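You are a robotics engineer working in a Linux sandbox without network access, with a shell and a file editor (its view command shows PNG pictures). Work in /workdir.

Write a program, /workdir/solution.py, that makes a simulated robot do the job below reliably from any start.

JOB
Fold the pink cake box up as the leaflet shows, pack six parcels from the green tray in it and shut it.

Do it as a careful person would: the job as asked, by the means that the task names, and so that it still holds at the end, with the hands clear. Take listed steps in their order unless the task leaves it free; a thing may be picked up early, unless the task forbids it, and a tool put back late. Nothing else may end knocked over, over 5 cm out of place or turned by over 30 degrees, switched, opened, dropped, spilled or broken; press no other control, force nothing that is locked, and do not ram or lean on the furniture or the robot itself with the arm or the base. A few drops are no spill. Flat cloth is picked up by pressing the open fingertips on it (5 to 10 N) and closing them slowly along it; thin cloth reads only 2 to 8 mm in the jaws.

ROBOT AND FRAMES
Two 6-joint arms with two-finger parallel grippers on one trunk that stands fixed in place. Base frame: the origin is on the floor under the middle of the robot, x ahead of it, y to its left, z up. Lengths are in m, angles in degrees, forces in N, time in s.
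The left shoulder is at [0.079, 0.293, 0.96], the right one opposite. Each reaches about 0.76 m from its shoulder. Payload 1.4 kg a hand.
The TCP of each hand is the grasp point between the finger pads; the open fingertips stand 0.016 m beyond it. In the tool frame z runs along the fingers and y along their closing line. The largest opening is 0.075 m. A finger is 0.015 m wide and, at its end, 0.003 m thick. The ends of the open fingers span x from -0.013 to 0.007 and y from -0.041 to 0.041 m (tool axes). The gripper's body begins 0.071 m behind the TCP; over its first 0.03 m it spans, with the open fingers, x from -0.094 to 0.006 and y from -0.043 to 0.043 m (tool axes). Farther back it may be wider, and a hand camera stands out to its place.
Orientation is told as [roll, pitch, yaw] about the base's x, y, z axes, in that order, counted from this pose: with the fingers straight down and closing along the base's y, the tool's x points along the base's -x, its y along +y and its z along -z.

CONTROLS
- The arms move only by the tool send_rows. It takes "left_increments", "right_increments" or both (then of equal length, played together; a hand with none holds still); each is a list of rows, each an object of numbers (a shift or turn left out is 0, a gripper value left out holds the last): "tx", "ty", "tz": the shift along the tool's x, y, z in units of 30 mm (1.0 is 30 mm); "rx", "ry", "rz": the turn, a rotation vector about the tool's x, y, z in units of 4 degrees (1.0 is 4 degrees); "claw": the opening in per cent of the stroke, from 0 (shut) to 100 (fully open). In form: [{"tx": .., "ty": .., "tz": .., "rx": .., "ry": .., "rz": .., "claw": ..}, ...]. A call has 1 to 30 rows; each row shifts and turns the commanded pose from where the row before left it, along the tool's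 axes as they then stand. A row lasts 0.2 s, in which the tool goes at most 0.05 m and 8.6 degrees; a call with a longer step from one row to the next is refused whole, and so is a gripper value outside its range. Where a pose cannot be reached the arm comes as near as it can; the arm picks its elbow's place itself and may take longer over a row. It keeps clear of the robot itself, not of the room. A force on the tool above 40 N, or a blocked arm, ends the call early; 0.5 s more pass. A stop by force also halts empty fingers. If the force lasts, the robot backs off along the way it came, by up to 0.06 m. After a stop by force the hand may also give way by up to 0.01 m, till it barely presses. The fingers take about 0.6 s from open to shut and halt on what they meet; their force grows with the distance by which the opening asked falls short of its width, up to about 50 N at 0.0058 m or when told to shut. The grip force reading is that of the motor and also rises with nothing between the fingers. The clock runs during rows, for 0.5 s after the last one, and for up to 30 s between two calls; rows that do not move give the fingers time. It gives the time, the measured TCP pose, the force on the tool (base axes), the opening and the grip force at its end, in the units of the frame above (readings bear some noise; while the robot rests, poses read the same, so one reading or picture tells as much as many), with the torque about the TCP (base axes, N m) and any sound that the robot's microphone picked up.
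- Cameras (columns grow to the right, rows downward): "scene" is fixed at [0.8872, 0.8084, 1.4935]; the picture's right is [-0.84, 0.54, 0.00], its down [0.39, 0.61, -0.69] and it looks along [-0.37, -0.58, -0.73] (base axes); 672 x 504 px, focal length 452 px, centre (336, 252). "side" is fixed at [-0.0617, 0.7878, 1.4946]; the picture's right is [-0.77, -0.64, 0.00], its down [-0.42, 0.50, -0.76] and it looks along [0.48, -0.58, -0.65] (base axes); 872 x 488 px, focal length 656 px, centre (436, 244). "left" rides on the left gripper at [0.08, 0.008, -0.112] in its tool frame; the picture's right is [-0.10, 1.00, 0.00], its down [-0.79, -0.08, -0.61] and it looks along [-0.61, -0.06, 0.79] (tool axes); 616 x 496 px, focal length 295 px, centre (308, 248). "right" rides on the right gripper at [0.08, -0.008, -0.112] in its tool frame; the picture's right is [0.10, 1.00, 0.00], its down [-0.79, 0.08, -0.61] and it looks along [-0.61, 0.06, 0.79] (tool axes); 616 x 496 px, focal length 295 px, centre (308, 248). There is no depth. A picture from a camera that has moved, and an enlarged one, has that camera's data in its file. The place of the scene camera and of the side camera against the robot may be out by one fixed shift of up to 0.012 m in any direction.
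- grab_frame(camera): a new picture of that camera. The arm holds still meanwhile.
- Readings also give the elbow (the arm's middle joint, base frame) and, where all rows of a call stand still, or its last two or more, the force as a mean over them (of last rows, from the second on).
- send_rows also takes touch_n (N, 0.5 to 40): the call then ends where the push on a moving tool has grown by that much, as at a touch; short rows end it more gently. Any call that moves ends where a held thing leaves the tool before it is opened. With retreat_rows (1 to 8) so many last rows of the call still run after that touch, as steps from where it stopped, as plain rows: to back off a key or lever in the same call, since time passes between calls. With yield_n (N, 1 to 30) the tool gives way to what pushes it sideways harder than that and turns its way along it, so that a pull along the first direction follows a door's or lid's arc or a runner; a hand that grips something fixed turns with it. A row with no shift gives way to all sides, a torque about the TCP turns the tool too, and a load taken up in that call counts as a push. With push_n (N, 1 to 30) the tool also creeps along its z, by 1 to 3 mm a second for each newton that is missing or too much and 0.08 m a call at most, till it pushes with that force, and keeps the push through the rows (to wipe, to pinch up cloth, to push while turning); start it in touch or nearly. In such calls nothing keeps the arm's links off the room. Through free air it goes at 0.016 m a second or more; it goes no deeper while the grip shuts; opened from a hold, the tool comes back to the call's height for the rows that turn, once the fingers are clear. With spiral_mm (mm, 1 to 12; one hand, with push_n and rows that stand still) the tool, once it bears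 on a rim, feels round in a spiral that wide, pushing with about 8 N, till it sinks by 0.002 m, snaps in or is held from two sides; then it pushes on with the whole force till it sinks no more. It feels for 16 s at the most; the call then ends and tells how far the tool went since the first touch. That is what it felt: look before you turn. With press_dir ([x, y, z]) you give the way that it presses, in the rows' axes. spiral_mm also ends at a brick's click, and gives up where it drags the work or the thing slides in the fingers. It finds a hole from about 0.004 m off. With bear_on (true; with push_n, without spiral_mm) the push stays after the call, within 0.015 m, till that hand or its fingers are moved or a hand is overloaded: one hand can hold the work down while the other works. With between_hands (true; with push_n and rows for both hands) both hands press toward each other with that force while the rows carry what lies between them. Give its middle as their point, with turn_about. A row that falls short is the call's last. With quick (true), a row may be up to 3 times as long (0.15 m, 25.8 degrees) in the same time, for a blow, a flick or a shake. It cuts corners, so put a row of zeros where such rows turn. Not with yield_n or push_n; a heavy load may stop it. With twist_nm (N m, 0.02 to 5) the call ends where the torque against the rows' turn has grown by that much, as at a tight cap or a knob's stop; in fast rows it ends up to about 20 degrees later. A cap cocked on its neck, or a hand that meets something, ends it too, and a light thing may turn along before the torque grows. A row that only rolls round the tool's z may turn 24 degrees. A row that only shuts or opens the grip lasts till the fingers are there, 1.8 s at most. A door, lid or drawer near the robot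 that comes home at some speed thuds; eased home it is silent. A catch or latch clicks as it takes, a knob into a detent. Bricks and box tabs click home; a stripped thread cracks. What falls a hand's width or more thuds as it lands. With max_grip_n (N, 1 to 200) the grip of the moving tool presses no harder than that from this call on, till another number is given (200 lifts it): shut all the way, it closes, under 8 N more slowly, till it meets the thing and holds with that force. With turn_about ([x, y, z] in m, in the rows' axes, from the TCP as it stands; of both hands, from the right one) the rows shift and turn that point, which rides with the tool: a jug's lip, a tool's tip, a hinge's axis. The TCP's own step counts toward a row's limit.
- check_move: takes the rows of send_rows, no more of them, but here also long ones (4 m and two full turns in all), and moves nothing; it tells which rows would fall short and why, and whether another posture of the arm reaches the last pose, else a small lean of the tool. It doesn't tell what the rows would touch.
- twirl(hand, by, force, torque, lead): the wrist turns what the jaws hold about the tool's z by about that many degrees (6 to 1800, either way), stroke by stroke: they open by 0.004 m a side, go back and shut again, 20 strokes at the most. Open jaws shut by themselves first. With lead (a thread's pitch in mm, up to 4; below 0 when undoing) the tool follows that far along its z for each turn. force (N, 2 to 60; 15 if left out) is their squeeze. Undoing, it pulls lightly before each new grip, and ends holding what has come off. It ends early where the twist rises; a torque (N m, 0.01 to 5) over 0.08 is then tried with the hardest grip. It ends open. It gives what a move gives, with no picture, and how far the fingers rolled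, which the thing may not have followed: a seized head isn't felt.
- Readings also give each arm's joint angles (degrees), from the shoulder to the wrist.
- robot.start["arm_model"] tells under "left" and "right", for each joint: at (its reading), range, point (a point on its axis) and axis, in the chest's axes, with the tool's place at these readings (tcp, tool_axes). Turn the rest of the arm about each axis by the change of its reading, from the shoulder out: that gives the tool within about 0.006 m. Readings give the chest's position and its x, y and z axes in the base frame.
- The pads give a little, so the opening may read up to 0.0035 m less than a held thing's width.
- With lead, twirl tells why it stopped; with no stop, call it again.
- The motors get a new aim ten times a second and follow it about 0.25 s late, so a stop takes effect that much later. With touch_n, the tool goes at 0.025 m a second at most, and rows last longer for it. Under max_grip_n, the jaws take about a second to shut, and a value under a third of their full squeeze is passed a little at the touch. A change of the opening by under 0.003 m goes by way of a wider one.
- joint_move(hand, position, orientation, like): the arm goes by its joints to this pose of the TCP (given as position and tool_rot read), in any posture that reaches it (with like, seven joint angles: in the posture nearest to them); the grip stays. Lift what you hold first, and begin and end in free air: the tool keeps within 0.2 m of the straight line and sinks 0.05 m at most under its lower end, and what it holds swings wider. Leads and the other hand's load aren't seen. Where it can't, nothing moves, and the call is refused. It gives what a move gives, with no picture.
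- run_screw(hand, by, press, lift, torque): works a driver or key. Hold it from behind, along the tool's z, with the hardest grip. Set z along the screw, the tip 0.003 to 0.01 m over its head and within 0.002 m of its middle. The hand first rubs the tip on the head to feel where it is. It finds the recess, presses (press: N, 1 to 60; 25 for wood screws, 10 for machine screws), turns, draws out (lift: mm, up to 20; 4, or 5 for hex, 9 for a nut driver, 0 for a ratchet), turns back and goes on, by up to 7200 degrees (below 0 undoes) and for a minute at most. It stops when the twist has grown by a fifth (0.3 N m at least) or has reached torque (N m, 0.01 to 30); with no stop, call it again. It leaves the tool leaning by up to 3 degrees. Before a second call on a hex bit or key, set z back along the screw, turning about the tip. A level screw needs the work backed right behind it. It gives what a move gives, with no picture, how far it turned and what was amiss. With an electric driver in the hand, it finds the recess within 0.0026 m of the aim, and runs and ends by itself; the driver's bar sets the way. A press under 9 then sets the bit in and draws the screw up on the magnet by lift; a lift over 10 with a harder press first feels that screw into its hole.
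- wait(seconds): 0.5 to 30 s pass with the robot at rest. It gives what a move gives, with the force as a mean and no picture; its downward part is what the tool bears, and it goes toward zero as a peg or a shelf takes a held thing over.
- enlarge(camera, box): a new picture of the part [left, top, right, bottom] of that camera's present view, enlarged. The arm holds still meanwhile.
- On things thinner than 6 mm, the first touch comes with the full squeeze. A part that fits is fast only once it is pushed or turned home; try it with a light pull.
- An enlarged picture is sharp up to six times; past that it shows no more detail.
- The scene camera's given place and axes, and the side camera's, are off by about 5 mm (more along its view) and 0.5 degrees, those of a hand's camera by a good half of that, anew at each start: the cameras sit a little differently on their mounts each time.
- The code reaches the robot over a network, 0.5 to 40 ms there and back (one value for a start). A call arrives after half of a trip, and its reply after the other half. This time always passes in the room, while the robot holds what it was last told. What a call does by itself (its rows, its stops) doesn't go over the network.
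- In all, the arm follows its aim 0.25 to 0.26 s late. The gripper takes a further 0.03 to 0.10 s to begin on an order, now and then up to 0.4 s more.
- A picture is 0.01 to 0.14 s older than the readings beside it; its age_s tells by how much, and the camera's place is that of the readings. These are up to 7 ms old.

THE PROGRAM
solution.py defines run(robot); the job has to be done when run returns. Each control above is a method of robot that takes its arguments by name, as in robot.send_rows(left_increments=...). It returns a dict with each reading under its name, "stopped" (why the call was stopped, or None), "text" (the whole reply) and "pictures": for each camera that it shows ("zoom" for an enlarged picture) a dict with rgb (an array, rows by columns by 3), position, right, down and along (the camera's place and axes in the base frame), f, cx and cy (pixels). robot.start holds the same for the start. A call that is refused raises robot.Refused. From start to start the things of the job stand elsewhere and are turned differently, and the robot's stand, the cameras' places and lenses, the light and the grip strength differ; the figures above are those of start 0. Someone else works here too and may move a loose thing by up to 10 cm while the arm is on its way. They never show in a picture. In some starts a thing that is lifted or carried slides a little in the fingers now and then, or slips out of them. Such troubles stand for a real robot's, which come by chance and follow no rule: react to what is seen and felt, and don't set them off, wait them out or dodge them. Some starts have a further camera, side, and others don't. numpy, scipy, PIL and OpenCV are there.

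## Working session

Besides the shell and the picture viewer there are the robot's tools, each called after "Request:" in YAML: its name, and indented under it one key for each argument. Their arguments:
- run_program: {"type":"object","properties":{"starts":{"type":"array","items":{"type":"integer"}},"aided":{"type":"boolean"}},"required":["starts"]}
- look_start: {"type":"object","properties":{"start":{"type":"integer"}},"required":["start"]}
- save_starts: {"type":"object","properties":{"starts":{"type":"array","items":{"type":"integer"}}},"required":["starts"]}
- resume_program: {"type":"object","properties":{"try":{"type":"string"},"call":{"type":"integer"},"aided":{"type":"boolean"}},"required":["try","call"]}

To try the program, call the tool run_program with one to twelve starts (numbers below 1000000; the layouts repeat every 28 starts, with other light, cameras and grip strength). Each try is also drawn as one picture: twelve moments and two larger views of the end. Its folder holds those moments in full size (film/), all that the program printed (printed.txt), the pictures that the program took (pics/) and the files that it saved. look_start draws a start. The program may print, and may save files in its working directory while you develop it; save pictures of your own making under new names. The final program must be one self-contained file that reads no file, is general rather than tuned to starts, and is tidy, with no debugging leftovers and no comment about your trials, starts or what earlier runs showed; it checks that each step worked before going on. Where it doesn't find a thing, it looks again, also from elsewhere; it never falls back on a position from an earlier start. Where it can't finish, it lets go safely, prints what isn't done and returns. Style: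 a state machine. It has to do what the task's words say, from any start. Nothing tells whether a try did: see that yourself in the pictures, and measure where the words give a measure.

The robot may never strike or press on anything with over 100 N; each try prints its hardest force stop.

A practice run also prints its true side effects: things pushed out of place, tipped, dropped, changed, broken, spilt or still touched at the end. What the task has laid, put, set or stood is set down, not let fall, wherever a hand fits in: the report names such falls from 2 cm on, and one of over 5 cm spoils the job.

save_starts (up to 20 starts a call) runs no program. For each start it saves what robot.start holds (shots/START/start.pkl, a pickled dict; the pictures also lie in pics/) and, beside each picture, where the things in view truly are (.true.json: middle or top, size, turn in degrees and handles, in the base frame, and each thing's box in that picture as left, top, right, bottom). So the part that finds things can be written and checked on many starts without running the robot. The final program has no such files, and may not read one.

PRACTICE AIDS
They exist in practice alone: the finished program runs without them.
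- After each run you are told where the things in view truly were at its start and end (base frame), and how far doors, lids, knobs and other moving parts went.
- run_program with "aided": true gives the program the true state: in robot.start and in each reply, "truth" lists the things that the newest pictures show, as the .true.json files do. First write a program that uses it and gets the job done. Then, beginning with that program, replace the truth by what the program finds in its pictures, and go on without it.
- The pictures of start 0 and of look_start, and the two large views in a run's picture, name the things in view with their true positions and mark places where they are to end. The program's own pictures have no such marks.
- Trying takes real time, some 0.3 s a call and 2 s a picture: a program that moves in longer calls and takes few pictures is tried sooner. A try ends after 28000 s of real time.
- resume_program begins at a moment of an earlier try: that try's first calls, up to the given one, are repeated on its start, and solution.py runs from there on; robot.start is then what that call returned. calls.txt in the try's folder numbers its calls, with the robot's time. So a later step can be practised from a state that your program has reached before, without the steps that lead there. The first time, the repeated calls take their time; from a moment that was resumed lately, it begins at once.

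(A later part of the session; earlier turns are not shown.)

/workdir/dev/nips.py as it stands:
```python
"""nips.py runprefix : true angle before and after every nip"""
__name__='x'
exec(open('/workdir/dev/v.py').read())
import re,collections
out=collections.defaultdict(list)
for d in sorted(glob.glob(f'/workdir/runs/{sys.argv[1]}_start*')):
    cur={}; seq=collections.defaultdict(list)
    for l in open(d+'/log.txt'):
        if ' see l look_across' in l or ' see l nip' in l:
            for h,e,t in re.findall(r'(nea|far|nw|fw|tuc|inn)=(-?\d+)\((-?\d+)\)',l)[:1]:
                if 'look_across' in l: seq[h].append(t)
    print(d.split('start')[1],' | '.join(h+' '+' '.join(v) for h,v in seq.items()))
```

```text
truly, at the start (base frame, m): pink cake box middle [0.504, 0.245, 0.721], turned 14.0 degrees; parcel middle [0.542, -0.203, 0.733], turned -20.0 degrees; pink cake box inside top [0.503, 0.246, 0.723], turned 14.0 degrees; parcel middle [0.564, -0.128, 0.733], turned -11.0 degrees; parcel middle [0.474, -0.102, 0.733], turned -18.0 degrees; parcel middle [0.452, -0.176, 0.733], turned -13.0 degrees; parcel middle [0.495, -0.027, 0.733], turned -14.0 degrees; parcel middle [0.586, -0.053, 0.733], turned -19.0 degrees; pink cake box left front ear middle [0.416, 0.107, 0.721], turned to -0.0 degrees (shut 90.0, open 0.0); pink cake box left side middle [0.388, 0.216, 0.721], turned to 0.0 degrees (shut 90.0, open 0.0); green tray middle [0.519, -0.115, 0.726], turned -16.0 degrees; pink cake box front wall middle [0.531, 0.137, 0.721], turned to -0.0 degrees (shut 90.0, open 0.0); pink cake box wall top middle [0.538, 0.11, 0.721], turned to -0.0 degrees (shut 90.0, open 0.0); pink cake box inner wall middle [0.544, 0.083, 0.721], turned to -0.0 degrees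 (shut 90.0, open 0.0); pink cake box left back ear middle [0.361, 0.323, 0.721], turned to 0.0 degrees (shut 90.0, open 0.0); pink cake box back wall middle [0.477, 0.353, 0.721], turned to -0.0 degrees (shut 90.0, open 0.0)
truly, at the end (base frame, m): pink cake box middle [0.426, 0.224, 0.721], turned -14.0 degrees; pink cake box inside top [0.426, 0.225, 0.723], turned -14.0 degrees; parcel middle [0.437, 0.263, 0.732], turned 77.0 degrees; parcel middle [0.367, 0.208, 0.732], turned -103.0 degrees; parcel middle [0.418, 0.194, 0.732], turned -103.0 degrees; pink cake box left back ear middle [0.38, 0.321, 0.746], turned to 89.5 degrees (shut 90.0, open 0.0); pink cake box left lid wing middle [0.339, 0.249, 0.748], turned to 87.9 degrees (shut 90.0, open 0.0); pink cake box left side middle [0.334, 0.246, 0.746], turned to 89.8 degrees (shut 90.0, open 0.0); pink cake box back wall middle [0.446, 0.309, 0.746], turned to 88.4 degrees (shut 90.0, open 0.0); pink cake box lid middle [0.427, 0.23, 0.767], turned to 93.9 degrees (shut 90.0, open 0.0); pink cake box right back ear middle [0.511, 0.288, 0.746], turned to 90.5 degrees (shut 90.0, open 0.0); pink cake box left front ear middle [0.343, 0.158, 0.746], turned to 89.6 degrees (shut 90.0, open 0.0); pink cake box wall top middle [0.406, 0.143, 0.771], turned to 83.1 degrees (shut 90.0, open 0.0); pink cake box lid flap middle [0.408, 0.15, 0.744], turned to 86.0 degrees (shut 90.0, open 0.0); pink cake box inner wall middle [0.407, 0.146, 0.747], turned to 96.0 degrees (shut 90.0, open 0.0); pink cake box front wall middle [0.405, 0.139, 0.746], turned to 89.5 degrees (shut 90.0, open 0.0)
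truly, parts that move: pink cake box left front ear turns from 90 (shut) to 0 (open) degrees: -0 at the start, -13.7 to 156.2 on the way, 89.6 at the end; pink cake box left side turns from 90 (shut) to 0 (open) degrees: 0 at the start, 0 to 142.6 on the way, 89.8 at the end; pink cake box front wall turns from 90 (shut) to 0 (open) degrees: -0 at the start, -1.8 to 90.6 on the way, 89.5 at the end; pink cake box wall top turns from 90 (shut) to 0 (open) degrees: -0 at the start, -0.3 to 98.3 on the way, 83.1 at the end; pink cake box inner wall turns from 90 (shut) to 0 (open) degrees: -0 at the start, -0 to 109.1 on the way, 96 at the end; pink cake box left back ear turns from 90 (shut) to 0 (open) degrees: 0 at the start, -13.9 to 156.1 on the way, 89.5 at the end; pink cake box back wall turns from 90 (shut) to 0 (open) degrees: -0 at the start, -0.7 to 90.5 on the way, 88.4 at the end; pink cake box right front ear turns from 90 (shut) to 0 (open) degrees: -0 at the start, -39.5 to 156.1 on the way, 89.6 at the end
833 END done t=1417 {'lid_flaps': 1, 'take': 1}

start 35: the program ran to its end; ended at 1140 s after 631 calls; force stops 0; side effects: none; picture: runs/073_start35/film.png
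truly, at the start (base frame, m): pink cake box middle [0.383, 0.287, 0.721], turned 20.0 degrees; parcel middle [0.362, -0.089, 0.733], turned 84.0 degrees; pink cake box inside top [0.382, 0.288, 0.723], turned 20.0 degrees; parcel middle [0.517, -0.112, 0.733], turned 85.0 degrees; parcel middle [0.453, -0.007, 0.733], turned 87.0 degrees; parcel middle [0.376, 0.004, 0.733], turned 79.0 degrees; parcel middle [0.53, -0.019, 0.733], turned 78.0 degrees; parcel middle [0.439, -0.1, 0.733], turned 80.0 degrees; green tray middle [0.446, -0.054, 0.726], turned 82.0 degrees; pink cake box left front ear middle [0.309, 0.14, 0.721], turned to -0.0 degrees (shut 90.0, open 0.0); pink cake box left side middle [0.271, 0.246, 0.721], turned to 0.0 degrees (shut 90.0, open 0.0); pink cake box front wall middle [0.421, 0.182, 0.721], turned to -0.0 degrees (shut 90.0, open 0.0); pink cake box wall top middle [0.43, 0.156, 0.721], turned to -0.0 degrees (shut 90.0, open 0.0); pink cake box inner wall middle [0.44, 0.13, 0.721], turned to -0.0 degrees (shut 90.0, open 0.0); pink cake box left back ear middle [0.233, 0.35, 0.721], turned to 0.0 degrees (shut 90.0, open 0.0); pink cake box back wall middle [0.345, 0.391, 0.721], turned to -0.0 degrees (shut 90.0, open 0.0)
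truly, at the end (base frame, m): pink cake box middle [0.398, 0.235, 0.721], turned -2.0 degrees; parcel middle [0.362, -0.089, 0.733], turned 84.0 degrees; pink cake box inside top [0.398, 0.237, 0.723], turned -2.0 degrees; parcel middle [0.517, -0.112, 0.733], turned 85.0 degrees; parcel middle [0.453, -0.007, 0.733], turned 87.0 degrees; parcel middle [0.376, 0.004, 0.733], turned 79.0 degrees; parcel middle [0.53, -0.019, 0.733], turned 78.0 degrees; parcel middle [0.439, -0.1, 0.733], turned 80.0 degrees; pink cake box left lid wing middle [0.313, 0.388, 0.835], turned to 87.4 degrees (shut 90.0, open 0.0); pink cake box lid flap middle [0.405, 0.423, 0.905], turned to 85.4 degrees (shut 90.0, open 0.0); pink cake box lid middle [0.404, 0.4, 0.823], turned to 22.9 degrees (shut 90.0, open 0.0); pink cake box left back ear middle [0.334, 0.321, 0.746], turned to 89.2 degrees (shut 90.0, open 0.0); pink cake box right lid wing middle [0.493, 0.382, 0.835], turned to 93.0 degrees (shut 90.0, open 0.0); pink cake box back wall middle [0.402, 0.341, 0.737], turned to 37.9 degrees (shut 90.0, open 0.0); pink cake box left side middle [0.304, 0.239, 0.746], turned to 90.1 degrees (shut 90.0, open 0.0); pink cake box right back ear middle [0.469, 0.317, 0.747], turned to 88.1 degrees (shut 90.0, open 0.0)
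truly, parts that move: pink cake box left front ear turns from 90 (shut) to 0 (open) degrees: -0 at the start, -21.5 to 156.5 on the way, 89.6 at the end; pink cake box left side turns from 90 (shut) to 0 (open) degrees: 0 at the start, 0 to 145.6 on the way, 90.1 at the end; pink cake box front wall turns from 90 (shut) to 0 (open) degrees: -0 at the start, -1.8 to 90.6 on the way, 89.5 at the end; pink cake box wall top turns from 90 (shut) to 0 (open) degrees: -0 at the start, -0.3 to 97.5 on the way, 80 at the end; pink cake box inner wall turns from 90 (shut) to 0 (open) degrees: -0 at the start, -0.1 to 111.3 on the way, 99.1 at the end; pink cake box left back ear turns from 90 (shut) to 0 (open) degrees: 0 at the start, -21.8 to 156.4 on the way, 89.2 at the end; pink cake box back wall turns from 90 (shut) to 0 (open) degrees: -0 at the start, -0.5 to 40.6 on the way, 37.9 at the end; pink cake box right front ear turns from 90 (shut) to 0 (open) degrees: -0 at the start, -34.9 to 155.7 on the way, 89.6 at the end
631 END recover t=1140 {'latch': 1, 'back': 5}

start 36: the program ran to its end; ended at 791 s after 490 calls; force stops 0; side effects: none; picture: runs/073_start36/film.png
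truly, at the start (base frame, m): pink cake box middle [0.491, 0.158, 0.721], turned 8.0 degrees; parcel middle [0.644, -0.219, 0.733], turned 70.0 degrees; pink cake box inside top [0.491, 0.16, 0.723], turned 8.0 degrees; parcel middle [0.494, -0.176, 0.733], turned 71.0 degrees; parcel middle [0.569, -0.198, 0.733], turned 79.0 degrees; parcel middle [0.543, -0.288, 0.733], turned 72.0 degrees; parcel middle [0.468, -0.267, 0.733], turned 76.0 degrees; parcel middle [0.618, -0.309, 0.733], turned 77.0 degrees; pink cake box left front ear middle [0.389, 0.03, 0.721], turned to -0.0 degrees (shut 90.0, open 0.0); pink cake box left side middle [0.373, 0.141, 0.721], turned to 0.0 degrees (shut 90.0, open 0.0); pink cake box front wall middle [0.507, 0.048, 0.721], turned to -0.0 degrees (shut 90.0, open 0.0); pink cake box left back ear middle [0.358, 0.251, 0.721], turned to 0.0 degrees (shut 90.0, open 0.0); pink cake box wall top middle [0.511, 0.02, 0.721], turned to -0.0 degrees (shut 90.0, open 0.0); pink cake box inner wall middle [0.514, -0.007, 0.721], turned to -0.0 degrees (shut 90.0, open 0.0); pink cake box back wall middle [0.476, 0.268, 0.721], turned to -0.0 degrees (shut 90.0, open 0.0); pink cake box left lid wing middle [0.353, 0.361, 0.721], turned to 0.0 degrees (shut 90.0, open 0.0)
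truly, at the end (base frame, m): pink cake box middle [0.101, 0.428, 0.05], turned 167.0 degrees; parcel middle [0.644, -0.219, 0.733], turned 70.0 degrees; pink cake box inside top [0.101, 0.429, 0.048], turned 167.0 degrees; parcel middle [0.494, -0.176, 0.733], turned 71.0 degrees; parcel middle [0.569, -0.198, 0.733], turned 79.0 degrees; parcel middle [0.543, -0.288, 0.733], turned 72.0 degrees; parcel middle [0.468, -0.267, 0.733], turned 76.0 degrees; parcel middle [0.618, -0.309, 0.733], turned 77.0 degrees; green tray middle [0.556, -0.243, 0.726], turned 74.0 degrees
truly, parts that move: pink cake box left front ear turns from 90 (shut) to 0 (open) degrees: -0 at the start, -11.6 to 156.2 on the way, 89.6 at the end; pink cake box left side turns from 90 (shut) to 0 (open) degrees: 0 at the start, 0 to 141.6 on the way, 89 at the end; pink cake box front wall turns from 90 (shut) to 0 (open) degrees: -0 at the start, -2.4 to 91.1 on the way, 89.4 at the end; pink cake box left back ear turns from 90 (shut) to 0 (open) degrees: 0 at the start, -11.8 to 156.4 on the way, 88.7 at the end; pink cake box wall top turns from 90 (shut) to 0 (open) degrees: -0 at the start, -0.3 to 98.2 on the way, 85.5 at the end; pink cake box inner wall turns from 90 (shut) to 0 (open) degrees: -0 at the start, -0 to 109.4 on the way, 93.6 at the end; pink cake box back wall turns from 90 (shut) to 0 (open) degrees: -0 at the start, -1.7 to 0.6 on the way, -0 at the end; pink cake box left lid wing turns from 90 (shut) to 0 (open) degrees: 0 at the start, -3.5 to 0.7 on the way, -1.5 at the end
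490 END recover t=791 {'lid_flaps': 6}

start 38: the program ran to its end; ended at 1406 s after 808 calls; force stops 1, the hardest at 40 N; side effects: none; picture: runs/073_start38/film.png
truly, at the start (base frame, m): pink cake box middle [0.439, 0.249, 0.721], turned 8.0 degrees; parcel middle [0.477, -0.081, 0.733], turned 42.0 degrees; pink cake box inside top [0.439, 0.251, 0.723], turned 8.0 degrees; parcel middle [0.41, -0.148, 0.733], turned 47.0 degrees; parcel middle [0.521, -0.258, 0.733], turned 48.0 degrees; parcel middle [0.465, -0.203, 0.733], turned 43.0 degrees; parcel middle [0.587, -0.191, 0.733], turned 41.0 degrees; parcel middle [0.532, -0.136, 0.733], turned 50.0 degrees; pink cake box left front ear middle [0.337, 0.121, 0.721], turned to -0.0 degrees (shut 90.0, open 0.0); pink cake box left side middle [0.321, 0.232, 0.721], turned to 0.0 degrees (shut 90.0, open 0.0); pink cake box front wall middle [0.455, 0.139, 0.721], turned to -0.0 degrees (shut 90.0, open 0.0); pink cake box wall top middle [0.458, 0.111, 0.721], turned to -0.0 degrees (shut 90.0, open 0.0); pink cake box inner wall middle [0.462, 0.084, 0.721], turned to -0.0 degrees (shut 90.0, open 0.0); pink cake box left back ear middle [0.306, 0.342, 0.721], turned to 0.0 degrees (shut 90.0, open 0.0); pink cake box right front ear middle [0.573, 0.154, 0.721], turned to -0.0 degrees (shut 90.0, open 0.0); pink cake box back wall middle [0.424, 0.359, 0.721], turned to -0.0 degrees (shut 90.0, open 0.0)
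truly, at the end (base frame, m): pink cake box middle [0.402, 0.208, 0.721], turned -14.0 degrees; parcel middle [0.462, 0.234, 0.732], turned 76.0 degrees; pink cake box inside top [0.402, 0.21, 0.723], turned -14.0 degrees; parcel middle [0.363, 0.262, 0.732], turned 76.0 degrees; parcel middle [0.411, 0.248, 0.732], turned 76.0 degrees; parcel middle [0.444, 0.168, 0.732], turned -105.0 degrees; parcel middle [0.344, 0.192, 0.732], turned -104.0 degrees; parcel middle [0.392, 0.181, 0.732], turned -104.0 degrees; pink cake box left back ear middle [0.357, 0.305, 0.746], turned to 89.4 degrees (shut 90.0, open 0.0); pink cake box left lid wing middle [0.317, 0.233, 0.755], turned to 95.2 degrees (shut 90.0, open 0.0); pink cake box back wall middle [0.423, 0.293, 0.746], turned to 87.3 degrees (shut 90.0, open 0.0); pink cake box left side middle [0.31, 0.231, 0.746], turned to 89.6 degrees (shut 90.0, open 0.0); pink cake box lid middle [0.403, 0.215, 0.774], turned to 90.4 degrees (shut 90.0, open 0.0); pink cake box right back ear middle [0.487, 0.273, 0.746], turned to 89.4 degrees (shut 90.0, open 0.0); pink cake box left front ear middle [0.318, 0.143, 0.746], turned to 89.6 degrees (shut 90.0, open 0.0); pink cake box wall top middle [0.381, 0.127, 0.771], turned to 80.7 degrees (shut 90.0, open 0.0)
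truly, parts that move: pink cake box left front ear turns from 90 (shut) to 0 (open) degrees: -0 at the start, -19.8 to 155.9 on the way, 89.6 at the end; pink cake box left side turns from 90 (shut) to 0 (open) degrees: 0 at the start, 0 to 145 on the way, 89.6 at the end; pink cake box front wall turns from 90 (shut) to 0 (open) degrees: -0 at the start, -0.7 to 90.6 on the way, 89.5 at the end; pink cake box wall top turns from 90 (shut) to 0 (open) degrees: -0 at the start, -0.3 to 96.9 on the way, 80.7 at the end; pink cake box inner wall turns from 90 (shut) to 0 (open) degrees: -0 at the start, -0.1 to 108.3 on the way, 98.3 at the end; pink cake box left back ear turns from 90 (shut) to 0 (open) degrees: 0 at the start, -20.1 to 155.7 on the way, 89.4 at the end; pink cake box right front ear turns from 90 (shut) to 0 (open) degrees: -0 at the start, -36.5 to 155.6 on the way, 89.6 at the end; pink cake box back wall turns from 90 (shut) to 0 (open) degrees: -0 at the start, -0.3 to 90.5 on the way, 87.3 at the end
808 END done t=1406 {'back': 1, 'take': 1}

start 43: the program ran to its end; ended at 1818 s after 1083 calls; force stops 2, the hardest at 40 N; side effects: none; picture: runs/073_start43/film.png
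truly, at the start (base frame, m): pink cake box middle [0.492, 0.197, 0.721], turned 3.0 degrees; parcel middle [0.506, -0.201, 0.733], turned 122.0 degrees; pink cake box inside top [0.492, 0.199, 0.723], turned 3.0 degrees; parcel middle [0.324, -0.194, 0.733], turned 116.0 degrees; parcel middle [0.393, -0.156, 0.733], turned 124.0 degrees; parcel middle [0.461, -0.119, 0.733], turned 115.0 degrees; parcel middle [0.438, -0.239, 0.733], turned 117.0 degrees; parcel middle [0.369, -0.276, 0.733], turned 121.0 degrees; pink cake box left front ear middle [0.379, 0.079, 0.721], turned to -0.0 degrees (shut 90.0, open 0.0); pink cake box left side middle [0.373, 0.191, 0.721], turned to 0.0 degrees (shut 90.0, open 0.0); pink cake box front wall middle [0.498, 0.086, 0.721], turned to -0.0 degrees (shut 90.0, open 0.0); pink cake box wall top middle [0.5, 0.058, 0.721], turned to -0.0 degrees (shut 90.0, open 0.0); pink cake box inner wall middle [0.501, 0.031, 0.721], turned to -0.0 degrees (shut 90.0, open 0.0); pink cake box left back ear middle [0.368, 0.302, 0.721], turned to 0.0 degrees (shut 90.0, open 0.0); green tray middle [0.415, -0.198, 0.726], turned 119.0 degrees; pink cake box back wall middle [0.486, 0.308, 0.721], turned to -0.0 degrees (shut 90.0, open 0.0)
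truly, at the end (base frame, m): pink cake box middle [0.404, 0.224, 0.721], turned -9.0 degrees; parcel middle [0.462, 0.255, 0.732], turned 80.0 degrees; pink cake box inside top [0.405, 0.226, 0.723], turned -9.0 degrees; parcel middle [0.358, 0.271, 0.732], turned -99.0 degrees; parcel middle [0.41, 0.263, 0.732], turned -100.0 degrees; parcel middle [0.449, 0.187, 0.732], turned 81.0 degrees; parcel middle [0.347, 0.203, 0.732], turned 80.0 degrees; parcel middle [0.399, 0.197, 0.732], turned 81.0 degrees; pink cake box left back ear middle [0.352, 0.317, 0.746], turned to 89.6 degrees (shut 90.0, open 0.0); pink cake box back wall middle [0.419, 0.31, 0.746], turned to 89.5 degrees (shut 90.0, open 0.0); pink cake box left lid wing middle [0.317, 0.241, 0.749], turned to 91.7 degrees (shut 90.0, open 0.0); pink cake box left side middle [0.312, 0.239, 0.746], turned to 90.5 degrees (shut 90.0, open 0.0); pink cake box lid middle [0.405, 0.229, 0.768], turned to 92.2 degrees (shut 90.0, open 0.0); pink cake box right back ear middle [0.485, 0.295, 0.746], turned to 89.6 degrees (shut 90.0, open 0.0); green tray middle [0.415, -0.198, 0.726], turned 119.0 degrees; pink cake box left front ear middle [0.327, 0.152, 0.746], turned to 89.6 degrees (shut 90.0, open 0.0)
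truly, parts that move: pink cake box left front ear turns from 90 (shut) to 0 (open) degrees: -0 at the start, -26.3 to 155.7 on the way, 89.6 at the end; pink cake box left side turns from 90 (shut) to 0 (open) degrees: 0 at the start, 0 to 147.4 on the way, 90.5 at the end; pink cake box front wall turns from 90 (shut) to 0 (open) degrees: -0 at the start, -1.1 to 90.5 on the way, 89.5 at the end; pink cake box wall top turns from 90 (shut) to 0 (open) degrees: -0 at the start, -0.1 to 98.5 on the way, 83.3 at the end; pink cake box inner wall turns from 90 (shut) to 0 (open) degrees: -0 at the start, -0.1 to 107.8 on the way, 95.8 at the end; pink cake box left back ear turns from 90 (shut) to 0 (open) degrees: 0 at the start, -26.7 to 156.5 on the way, 89.6 at the end; pink cake box back wall turns from 90 (shut) to 0 (open) degrees: -0 at the start, -0.5 to 90.5 on the way, 89.5 at the end; pink cake box lid turns from 90 (shut) to 0 (open) degrees: 0 at the start, -0.1 to 92.2 on the way, 92.2 at the end
1083 END done t=1818 {'lid_flaps': 2}

start 46: the program ran to its end; ended at 1778 s after 1034 calls; force stops 2, the hardest at 40 N; side effects: none; picture: runs/073_start46/film.png
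truly, at the start (base frame, m): pink cake box middle [0.433, 0.112, 0.721], turned 5.0 degrees; parcel middle [0.474, -0.32, 0.733], turned 89.0 degrees; pink cake box inside top [0.433, 0.114, 0.723], turned 5.0 degrees; parcel middle [0.481, -0.227, 0.733], turned 82.0 degrees; parcel middle [0.396, -0.315, 0.733], turned 84.0 degrees; parcel middle [0.403, -0.221, 0.733], turned 91.0 degrees; parcel middle [0.318, -0.309, 0.733], turned 88.0 degrees; parcel middle [0.325, -0.215, 0.733], turned 83.0 degrees; pink cake box left front ear middle [0.324, -0.01, 0.721], turned to -0.0 degrees (shut 90.0, open 0.0); green tray middle [0.399, -0.268, 0.726], turned 86.0 degrees; pink cake box left side middle [0.315, 0.102, 0.721], turned to 0.0 degrees (shut 90.0, open 0.0); pink cake box front wall middle [0.443, 0.001, 0.721], turned to -0.0 degrees (shut 90.0, open 0.0); pink cake box wall top middle [0.445, -0.026, 0.721], turned to -0.0 degrees (shut 90.0, open 0.0); pink cake box inner wall middle [0.448, -0.054, 0.721], turned to -0.0 degrees (shut 90.0, open 0.0); pink cake box left back ear middle [0.305, 0.212, 0.721], turned to 0.0 degrees (shut 90.0, open 0.0); pink cake box back wall middle [0.424, 0.223, 0.721], turned to -0.0 degrees (shut 90.0, open 0.0)
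truly, at the end (base frame, m): pink cake box middle [0.408, 0.215, 0.721], turned -10.0 degrees; parcel middle [0.466, 0.247, 0.732], turned 79.0 degrees; pink cake box inside top [0.409, 0.217, 0.723], turned -10.0 degrees; parcel middle [0.364, 0.263, 0.732], turned 80.0 degrees; parcel middle [0.415, 0.255, 0.732], turned 79.0 degrees; parcel middle [0.455, 0.178, 0.732], turned -100.0 degrees; parcel middle [0.353, 0.194, 0.732], turned -101.0 degrees; parcel middle [0.405, 0.188, 0.732], turned -100.0 degrees; pink cake box wall top middle [0.395, 0.133, 0.771], turned to 86.8 degrees (shut 90.0, open 0.0); pink cake box inner wall middle [0.395, 0.136, 0.747], turned to 92.4 degrees (shut 90.0, open 0.0); pink cake box front wall middle [0.394, 0.129, 0.746], turned to 89.4 degrees (shut 90.0, open 0.0); pink cake box left front ear middle [0.331, 0.144, 0.745], turned to 89.6 degrees (shut 90.0, open 0.0); pink cake box right front ear middle [0.459, 0.122, 0.747], turned to 89.6 degrees (shut 90.0, open 0.0); pink cake box left side middle [0.316, 0.231, 0.746], turned to 91.2 degrees (shut 90.0, open 0.0); pink cake box right side middle [0.502, 0.199, 0.746], turned to 89.0 degrees (shut 90.0, open 0.0); pink cake box left back ear middle [0.357, 0.309, 0.745], turned to 89.3 degrees (shut 90.0, open 0.0)
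truly, parts that move: pink cake box left front ear turns from 90 (shut) to 0 (open) degrees: -0 at the start, -21 to 155.8 on the way, 89.6 at the end; pink cake box left side turns from 90 (shut) to 0 (open) degrees: 0 at the start, 0 to 145.5 on the way, 91.2 at the end; pink cake box front wall turns from 90 (shut) to 0 (open) degrees: -0 at the start, -1.9 to 90.7 on the way, 89.4 at the end; pink cake box wall top turns from 90 (shut) to 0 (open) degrees: -0 at the start, -0.3 to 98.6 on the way, 86.8 at the end; pink cake box inner wall turns from 90 (shut) to 0 (open) degrees: -0 at the start, -0 to 109.2 on the way, 92.4 at the end; pink cake box left back ear turns from 90 (shut) to 0 (open) degrees: 0 at the start, -21.3 to 156.1 on the way, 89.3 at the end; pink cake box back wall turns from 90 (shut) to 0 (open) degrees: -0 at the start, -0.7 to 39.7 on the way, 39.7 at the end; pink cake box lid turns from 90 (shut) to 0 (open) degrees: 0 at the start, -2.6 to 12.4 on the way, -0.2 at the end
1034 END recover t=1778 {'lid_flaps': 1, 'back': 1, 'take': 4}

start 49: the program ran to its end; ended at 2182 s after 1353 calls; force stops 5, the hardest at 47 N; side effects: none; picture: runs/073_start49/film.png
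truly, at the start (base frame, m): pink cake box middle [0.451, 0.208, 0.721], turned -28.0 degrees; parcel middle [0.474, -0.108, 0.733], turned 85.0 degrees; pink cake box inside top [0.452, 0.21, 0.723], turned -28.0 degrees; parcel middle [0.551, -0.121, 0.733], turned 76.0 degrees; parcel middle [0.459, -0.2, 0.733], turned 78.0 degrees; parcel middle [0.397, -0.095, 0.733], turned 77.0 degrees; parcel middle [0.536, -0.213, 0.733], turned 83.0 degrees; parcel middle [0.382, -0.187, 0.733], turned 82.0 degrees; pink cake box inner wall middle [0.372, 0.062, 0.721], turned to -0.0 degrees (shut 90.0, open 0.0); pink cake box left front ear middle [0.293, 0.166, 0.721], turned to -0.0 degrees (shut 90.0, open 0.0); pink cake box wall top middle [0.385, 0.086, 0.721], turned to -0.0 degrees (shut 90.0, open 0.0); pink cake box front wall middle [0.399, 0.11, 0.721], turned to -0.0 degrees (shut 90.0, open 0.0); green tray middle [0.467, -0.154, 0.726], turned 80.0 degrees; pink cake box left side middle [0.346, 0.265, 0.721], turned to 0.0 degrees (shut 90.0, open 0.0); pink cake box right front ear middle [0.503, 0.053, 0.721], turned to -0.0 degrees (shut 90.0, open 0.0); pink cake box right side middle [0.556, 0.152, 0.721], turned to 0.0 degrees (shut 90.0, open 0.0)
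truly, at the end (base frame, m): pink cake box middle [0.382, 0.059, 0.721], turned -20.0 degrees; parcel middle [0.445, 0.077, 0.732], turned 73.0 degrees; pink cake box inside top [0.383, 0.061, 0.723], turned -20.0 degrees; parcel middle [0.346, 0.115, 0.732], turned 70.0 degrees; parcel middle [0.398, 0.099, 0.732], turned 69.0 degrees; parcel middle [0.418, 0.016, 0.732], turned -111.0 degrees; parcel middle [0.318, 0.048, 0.732], turned -111.0 degrees; parcel middle [0.372, 0.034, 0.732], turned -110.0 degrees; pink cake box lid flap middle [0.41, 0.139, 0.928], turned to 66.5 degrees (shut 90.0, open 0.0); pink cake box left lid wing middle [0.323, 0.179, 0.842], turned to 72.2 degrees (shut 90.0, open 0.0); pink cake box lid middle [0.419, 0.164, 0.841], turned to 44.6 degrees (shut 90.0, open 0.0); pink cake box right lid wing middle [0.498, 0.115, 0.842], turned to 87.3 degrees (shut 90.0, open 0.0); pink cake box left back ear middle [0.346, 0.161, 0.747], turned to 89.0 degrees (shut 90.0, open 0.0); pink cake box left side middle [0.292, 0.091, 0.746], turned to 88.8 degrees (shut 90.0, open 0.0); pink cake box wall top middle [0.354, -0.02, 0.771], turned to 84.4 degrees (shut 90.0, open 0.0); pink cake box back wall middle [0.416, 0.156, 0.74], turned to 50.2 degrees (shut 90.0, open 0.0)
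truly, parts that move: pink cake box inner wall turns from 90 (shut) to 0 (open) degrees: -0 at the start, -0 to 109.8 on the way, 94.7 at the end; pink cake box left front ear turns from 90 (shut) to 0 (open) degrees: -0 at the start, -19.5 to 155.6 on the way, 89.9 at the end; pink cake box wall top turns from 90 (shut) to 0 (open) degrees: -0 at the start, -0.3 to 98.5 on the way, 84.4 at the end; pink cake box front wall turns from 90 (shut) to 0 (open) degrees: -0 at the start, -2.5 to 90.6 on the way, 89.4 at the end; pink cake box left side turns from 90 (shut) to 0 (open) degrees: 0 at the start, 0 to 144.9 on the way, 88.8 at the end; pink cake box right front ear turns from 90 (shut) to 0 (open) degrees: -0 at the start, -29.7 to 155.6 on the way, 89.6 at the end; pink cake box right side turns from 90 (shut) to 0 (open) degrees: 0 at the start, 0 to 148.9 on the way, 88.9 at the end; pink cake box left back ear turns from 90 (shut) to 0 (open) degrees: 0 at the start, -19.8 to 155.9 on the way, 89 at the end
1353 END recover t=2182 {'lid_flaps': 3, 'shut': 3}

start 51: the program ran to its end; ended at 1195 s after 679 calls; force stops 1, the hardest at 40 N; side effects: none; picture: runs/073_start51/film.png
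truly, at the start (base frame, m): pink cake box middle [0.549, 0.25, 0.721], turned 37.0 degrees; parcel middle [0.625, -0.144, 0.733], turned -82.0 degrees; pink cake box inside top [0.548, 0.251, 0.723], turned 37.0 degrees; parcel middle [0.697, -0.045, 0.733], turned -85.0 degrees; parcel middle [0.619, -0.05, 0.733], turned -89.0 degrees; parcel middle [0.541, -0.055, 0.733], turned -84.0 degrees; parcel middle [0.547, -0.149, 0.733], turned -91.0 degrees; parcel middle [0.703, -0.139, 0.733], turned -90.0 degrees; pink cake box left side middle [0.454, 0.178, 0.721], turned to 0.0 degrees (shut 90.0, open 0.0); pink cake box left back ear middle [0.387, 0.267, 0.721], turned to 0.0 degrees (shut 90.0, open 0.0); pink cake box left front ear middle [0.522, 0.089, 0.721], turned to -0.0 degrees (shut 90.0, open 0.0); pink cake box left lid wing middle [0.329, 0.36, 0.721], turned to 0.0 degrees (shut 90.0, open 0.0); pink cake box back wall middle [0.482, 0.339, 0.721], turned to -0.0 degrees (shut 90.0, open 0.0); pink cake box front wall middle [0.616, 0.161, 0.721], turned to -0.0 degrees (shut 90.0, open 0.0); pink cake box wall top middle [0.633, 0.139, 0.721], turned to -0.0 degrees (shut 90.0, open 0.0); pink cake box inner wall middle [0.649, 0.117, 0.721], turned to -0.0 degrees (shut 90.0, open 0.0)
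truly, at the end (base frame, m): pink cake box middle [0.438, 0.245, 0.721], turned -20.0 degrees; parcel middle [0.625, -0.144, 0.733], turned -82.0 degrees; pink cake box inside top [0.438, 0.247, 0.723], turned -20.0 degrees; parcel middle [0.697, -0.045, 0.733], turned -85.0 degrees; parcel middle [0.619, -0.05, 0.733], turned -89.0 degrees; parcel middle [0.541, -0.055, 0.733], turned -84.0 degrees; parcel middle [0.547, -0.149, 0.733], turned -91.0 degrees; parcel middle [0.703, -0.139, 0.733], turned -90.0 degrees; pink cake box left back ear middle [0.404, 0.347, 0.745], turned to 88.8 degrees (shut 90.0, open 0.0); pink cake box wall top middle [0.409, 0.167, 0.771], turned to 83.9 degrees (shut 90.0, open 0.0); pink cake box left side middle [0.349, 0.278, 0.746], turned to 91.2 degrees (shut 90.0, open 0.0); pink cake box right back ear middle [0.53, 0.301, 0.746], turned to 87.8 degrees (shut 90.0, open 0.0); pink cake box inner wall middle [0.41, 0.17, 0.747], turned to 95.2 degrees (shut 90.0, open 0.0); pink cake box right side middle [0.527, 0.212, 0.746], turned to 88.9 degrees (shut 90.0, open 0.0); pink cake box back wall middle [0.476, 0.349, 0.724], turned to 6.0 degrees (shut 90.0, open 0.0); pink cake box front wall middle [0.408, 0.164, 0.746], turned to 89.4 degrees (shut 90.0, open 0.0)
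truly, parts that move: pink cake box left side turns from 90 (shut) to 0 (open) degrees: 0 at the start, 0 to 149.4 on the way, 91.2 at the end; pink cake box left back ear turns from 90 (shut) to 0 (open) degrees: 0 at the start, -32.5 to 156 on the way, 88.8 at the end; pink cake box left front ear turns from 90 (shut) to 0 (open) degrees: -0 at the start, -32 to 156.2 on the way, 89.6 at the end; pink cake box left lid wing turns from 90 (shut) to 0 (open) degrees: 0 at the start, 0 to 158.4 on the way, 93.9 at the end; pink cake box back wall turns from 90 (shut) to 0 (open) degrees: -0 at the start, -1.3 to 6.8 on the way, 6 at the end; pink cake box front wall turns from 90 (shut) to 0 (open) degrees: -0 at the start, -3.8 to 90.6 on the way, 89.4 at the end; pink cake box wall top turns from 90 (shut) to 0 (open) degrees: -0 at the start, -0.3 to 98.4 on the way, 83.9 at the end; pink cake box inner wall turns from 90 (shut) to 0 (open) degrees: -0 at the start, -0 to 110.2 on the way, 95.2 at the end
679 END recover t=1195 {'back': 6}

start 53: the program ran to its end; ended at 1382 s after 808 calls; force stops 0; side effects: none; picture: runs/073_start53/film.png
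truly, at the start (base frame, m): pink cake box middle [0.396, 0.288, 0.721], turned 9.0 degrees; parcel middle [0.287, 0.005, 0.733], turned 0.0 degrees; pink cake box inside top [0.396, 0.29, 0.723], turned 9.0 degrees; parcel middle [0.378, -0.076, 0.733], turned 3.0 degrees; parcel middle [0.282, -0.151, 0.733], turned 1.0 degrees; parcel middle [0.381, 0.002, 0.733], turned -5.0 degrees; parcel middle [0.284, -0.073, 0.733], turned -4.0 degrees; parcel middle [0.376, -0.154, 0.733], turned -6.0 degrees; green tray middle [0.331, -0.074, 0.726], turned -2.0 degrees; pink cake box front wall middle [0.413, 0.178, 0.721], turned to -0.0 degrees (shut 90.0, open 0.0); pink cake box back wall middle [0.378, 0.398, 0.721], turned to -0.0 degrees (shut 90.0, open 0.0); pink cake box right side middle [0.514, 0.307, 0.721], turned to 0.0 degrees (shut 90.0, open 0.0); pink cake box left side middle [0.278, 0.27, 0.721], turned to 0.0 degrees (shut 90.0, open 0.0); pink cake box wall top middle [0.417, 0.151, 0.721], turned to -0.0 degrees (shut 90.0, open 0.0); pink cake box right front ear middle [0.531, 0.195, 0.721], turned to -0.0 degrees (shut 90.0, open 0.0); pink cake box right back ear middle [0.496, 0.416, 0.721], turned to 0.0 degrees (shut 90.0, open 0.0)
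truly, at the end (base frame, m): pink cake box middle [0.402, 0.224, 0.721], turned -11.0 degrees; parcel middle [0.461, 0.258, 0.732], turned -100.0 degrees; pink cake box inside top [0.403, 0.226, 0.723], turned -11.0 degrees; parcel middle [0.359, 0.276, 0.732], turned -100.0 degrees; parcel middle [0.412, 0.263, 0.732], turned 80.0 degrees; parcel middle [0.446, 0.187, 0.732], turned 80.0 degrees; parcel middle [0.347, 0.203, 0.732], turned -100.0 degrees; parcel middle [0.397, 0.194, 0.732], turned -100.0 degrees; pink cake box left back ear middle [0.352, 0.318, 0.745], turned to 89.5 degrees (shut 90.0, open 0.0); pink cake box left lid wing middle [0.316, 0.245, 0.748], turned to 94.4 degrees (shut 90.0, open 0.0); pink cake box back wall middle [0.418, 0.31, 0.746], turned to 87.6 degrees (shut 90.0, open 0.0); pink cake box left side middle [0.31, 0.241, 0.746], turned to 91.2 degrees (shut 90.0, open 0.0); pink cake box lid middle [0.404, 0.231, 0.767], turned to 94.7 degrees (shut 90.0, open 0.0); pink cake box right back ear middle [0.484, 0.294, 0.746], turned to 89.6 degrees (shut 90.0, open 0.0); pink cake box left front ear middle [0.323, 0.154, 0.745], turned to 89.6 degrees (shut 90.0, open 0.0); pink cake box wall top middle [0.387, 0.142, 0.771], turned to 86.2 degrees (shut 90.0, open 0.0)
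truly, parts that move: pink cake box front wall turns from 90 (shut) to 0 (open) degrees: -0 at the start, -2.3 to 90.8 on the way, 89.4 at the end; pink cake box back wall turns from 90 (shut) to 0 (open) degrees: -0 at the start, -0.2 to 90.5 on the way, 87.6 at the end; pink cake box right side turns from 90 (shut) to 0 (open) degrees: 0 at the start, 0 to 147 on the way, 89 at the end; pink cake box left side turns from 90 (shut) to 0 (open) degrees: 0 at the start, 0 to 144.2 on the way, 91.2 at the end; pink cake box wall top turns from 90 (shut) to 0 (open) degrees: -0 at the start, -0.3 to 98.6 on the way, 86.2 at the end; pink cake box right front ear turns from 90 (shut) to 0 (open) degrees: -0 at the start, -24.9 to 154.9 on the way, 89.6 at the end; pink cake box right back ear turns from 90 (shut) to 0 (open) degrees: 0 at the start, -25.3 to 156 on the way, 89.6 at the end; pink cake box inner wall turns from 90 (shut) to 0 (open) degrees: -0 at the start, -0 to 110.5 on the way, 92.9 at the end
808 END done t=1382 {'latch': 1}
```

```bash
cd /workdir; for s in 28 31 32 33 35 36 38 43 46 49 51 53; do echo "== $s"; grep "!!\|OUT OF\|END" runs/073_start$s/log.txt | cut -c1-150; done
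```

```text
== 28
254 !! Trying to fold the ears in: the jaws have missed the near back ear
515 !! Trying to fold the lid's flaps: the near wing flap does not stay up
671 !! Trying to fold the lid's flaps: the near wing flap does not stay up
841 !! Trying to fold the lid's flaps: the near wing flap does not stay up
911 !! Trying to fold the lid's flaps: the box has moved
1080 !! Trying to fold the lid's flaps: the near wing flap does not stay up
1080 END recover t=1699
== 31
287 OUT OF REACH travel<begin<press_rim<latch
461 !! Trying to fold the back wall: the back wall does not stay up
590 !! Trying to pack the parcels: the right hand was stopped on its way (stopped in row 11 (right hand): the held thing left the tool; the commanded 
621 !! Trying to pack the parcels: the right hand was stopped on its way (stopped in row 2 (right hand): the held thing left the tool; the commanded p
792 !! Trying to shut the lid: the lid does not stay down
826 END done t=1490
== 32
327 OUT OF REACH travel<begin<press_rim<latch
585 !! Trying to pack the parcels: a parcel was missed or slipped
664 !! Trying to pack the parcels: a parcel was missed or slipped
838 END done t=1434
== 33
410 !! Trying to fold the lid's flaps: the box has moved
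676 !! Trying to pack the parcels: a parcel is not where it was
833 END done t=1417
== 35
297 OUT OF REACH press_rim<latch
299 OUT OF REACH press_rim<latch
301 OUT OF REACH press_rim<latch
304 OUT OF REACH press_rim<latch
307 OUT OF REACH press_rim<latch
310 OUT OF REACH press_rim<latch
313 OUT OF REACH press_rim<latch
316 OUT OF REACH press_rim<latch
319 OUT OF REACH press_rim<latch
327 !! Trying to lock the inner wall: the tabs are not in their slots
534 !! Trying to fold the back wall: the back wall does not stay up
550 !! Trying to fold the back wall: the back wall does not stay up
577 !! Trying to fold the back wall: the back wall does not stay up
604 !! Trying to fold the back wall: the back wall does not stay up
631 !! Trying to fold the back wall: the back wall does not stay up
631 END recover t=1140
== 36
482 !! Trying to fold the lid's flaps: the box is not where it was
490 !! Trying to fold the lid's flaps: the left hand finds no place to look from
490 !! Trying to fold the lid's flaps: the left hand finds no place to look from
490 !! Trying to fold the lid's flaps: the left hand finds no place to look from
490 !! Trying to fold the lid's flaps: the left hand finds no place to look from
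490 !! Trying to fold the lid's flaps: the left hand finds no place to look from
490 END recover t=791
== 38
505 !! Trying to fold the back wall: the back wall does not stay up
623 !! Trying to pack the parcels: a parcel is not where it was
808 END done t=1406
== 43
213 OUT OF REACH pin<turn_ear<ears
571 !! Trying to fold the lid's flaps: the far wing flap does not stay up
678 !! Trying to fold the lid's flaps: the box is not where it was
814 OUT OF REACH travel<peer<find_box<back
1083 END done t=1818
== 46
318 OUT OF REACH travel<begin<press_rim<latch
491 !! Trying to fold the lid's flaps: the near wing flap does not stay up
685 !! Trying to fold the back wall: the back wall does not stay up
956 !! Trying to pack the parcels: a parcel is not where it was
982 !! Trying to pack the parcels: a parcel is not where it was
1008 !! Trying to pack the parcels: a parcel is not where it was
1034 !! Trying to pack the parcels: a parcel is not where it was
1034 END recover t=1778
== 49
335 OUT OF REACH travel<begin<press_rim<latch
507 !! Trying to fold the lid's flaps: the near wing flap does not stay up
675 !! Trying to fold the lid's flaps: the near wing flap does not stay up
844 !! Trying to fold the lid's flaps: the near wing flap does not stay up
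1293 !! Trying to shut the lid: the lid does not stay down
1323 !! Trying to shut the lid: the lid does not stay down
1353 !! Trying to shut the lid: the lid does not stay down
1353 END recover t=2182
== 51
569 OUT OF REACH travel<peer<find_box<back
573 !! Trying to fold the back wall: the back wall does not stay up
589 !! Trying to fold the back wall: the back wall does not stay up
604 !! Trying to fold the back wall: the right hand cannot reach [0.4  0.22 0.76]
619 !! Trying to fold the back wall: the lid is out of reach
649 !! Trying to fold the back wall: the back wall does not stay up
679 !! Trying to fold the back wall: the back wall does not stay up
679 END recover t=1195
== 53
337 OUT OF REACH press_rim<latch
339 OUT OF REACH press_rim<latch
341 OUT OF REACH press_rim<latch
344 OUT OF REACH press_rim<latch
347 OUT OF REACH press_rim<latch
350 OUT OF REACH press_rim<latch
353 OUT OF REACH press_rim<latch
356 OUT OF REACH press_rim<latch
359 OUT OF REACH press_rim<latch
367 !! Trying to lock the inner wall: the tabs are not in their slots
618 OUT OF REACH travel<peer<find_box<back
808 END done t=1382
```

```bash
cd /workdir && timeout 100 python3 dev/nips.py 073
```

```text
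28 nea 15 28 65 86 | far 20 35 74 89 | nw 0 0 0 0 0 0 0 0 0 0 0 0 0 0 0 0 0 0 0 0 0 0 0 0 0 0 0 0 0 0 0 0 0 0 0 0 1 0 0 0 1 0 0 0 0 0 0 0 0 0 0 0
31 nea 22 50 84 | far 19 36 82 89 | nw 24 72 92 | fw 26 82 94 | tuc 28 42 92
32 nea 9 26 35 85 | far 13 30 74 90 | nw 9 30 74 90 | fw 4 4 31 85 92 | tuc 27 53
33 nea 17 31 66 84 | far 14 34 78 89 | nw 10 27 62 88 | fw 2 30 86 92 | tuc 24 44 64
35 nea 18 39 85 | far 19 33 70 88 | nw 15 45 88 | fw 27 81 93 | tuc 25 38 86
36 nea 19 38 83 | far 19 39 77 89 | nw 0 0 0 0 0 0 -2 -2 -2 -2
38 nea 21 26 32 34 85 | far 22 50 88 | nw 16 41 83 96 | fw 21 64 93 | tuc 29 39 86
43 nea 9 28 58 86 | far 15 31 73 88 | nw 6 31 75 87 92 | fw 0 0 1 1 1 1 0 1 1 0 0 2 1 1 1 0 6 16 23 66 90 | tuc 23 36 77
46 nea 16 25 24 59 85 | far 18 43 86 | nw 1 0 0 0 0 0 0 0 0 1 0 0 1 1 5 22 46 84 90 | fw 28 88 | tuc 25 42
49 nea 19 35 85 | far 16 26 11 30 68 87 | nw 0 0 1 0 0 1 1 1 1 0 0 0 1 1 1 0 0 0 1 1 2 0 0 0 1 1 0 0 0 1 0 0 0 1 1 0 6 18 37 83 88 | fw 19 53 88 | tuc 28 51
51 nea 20 38 79 88 | far 16 28 67 87 | nw 0 0 27 58 82 94 | fw 0 12 42 92 | tuc 7 28 53
53 nea 17 33 39 84 | far 13 28 44 86 | nw 8 32 81 85 95 | fw 17 52 93 | tuc 23 32 53
```

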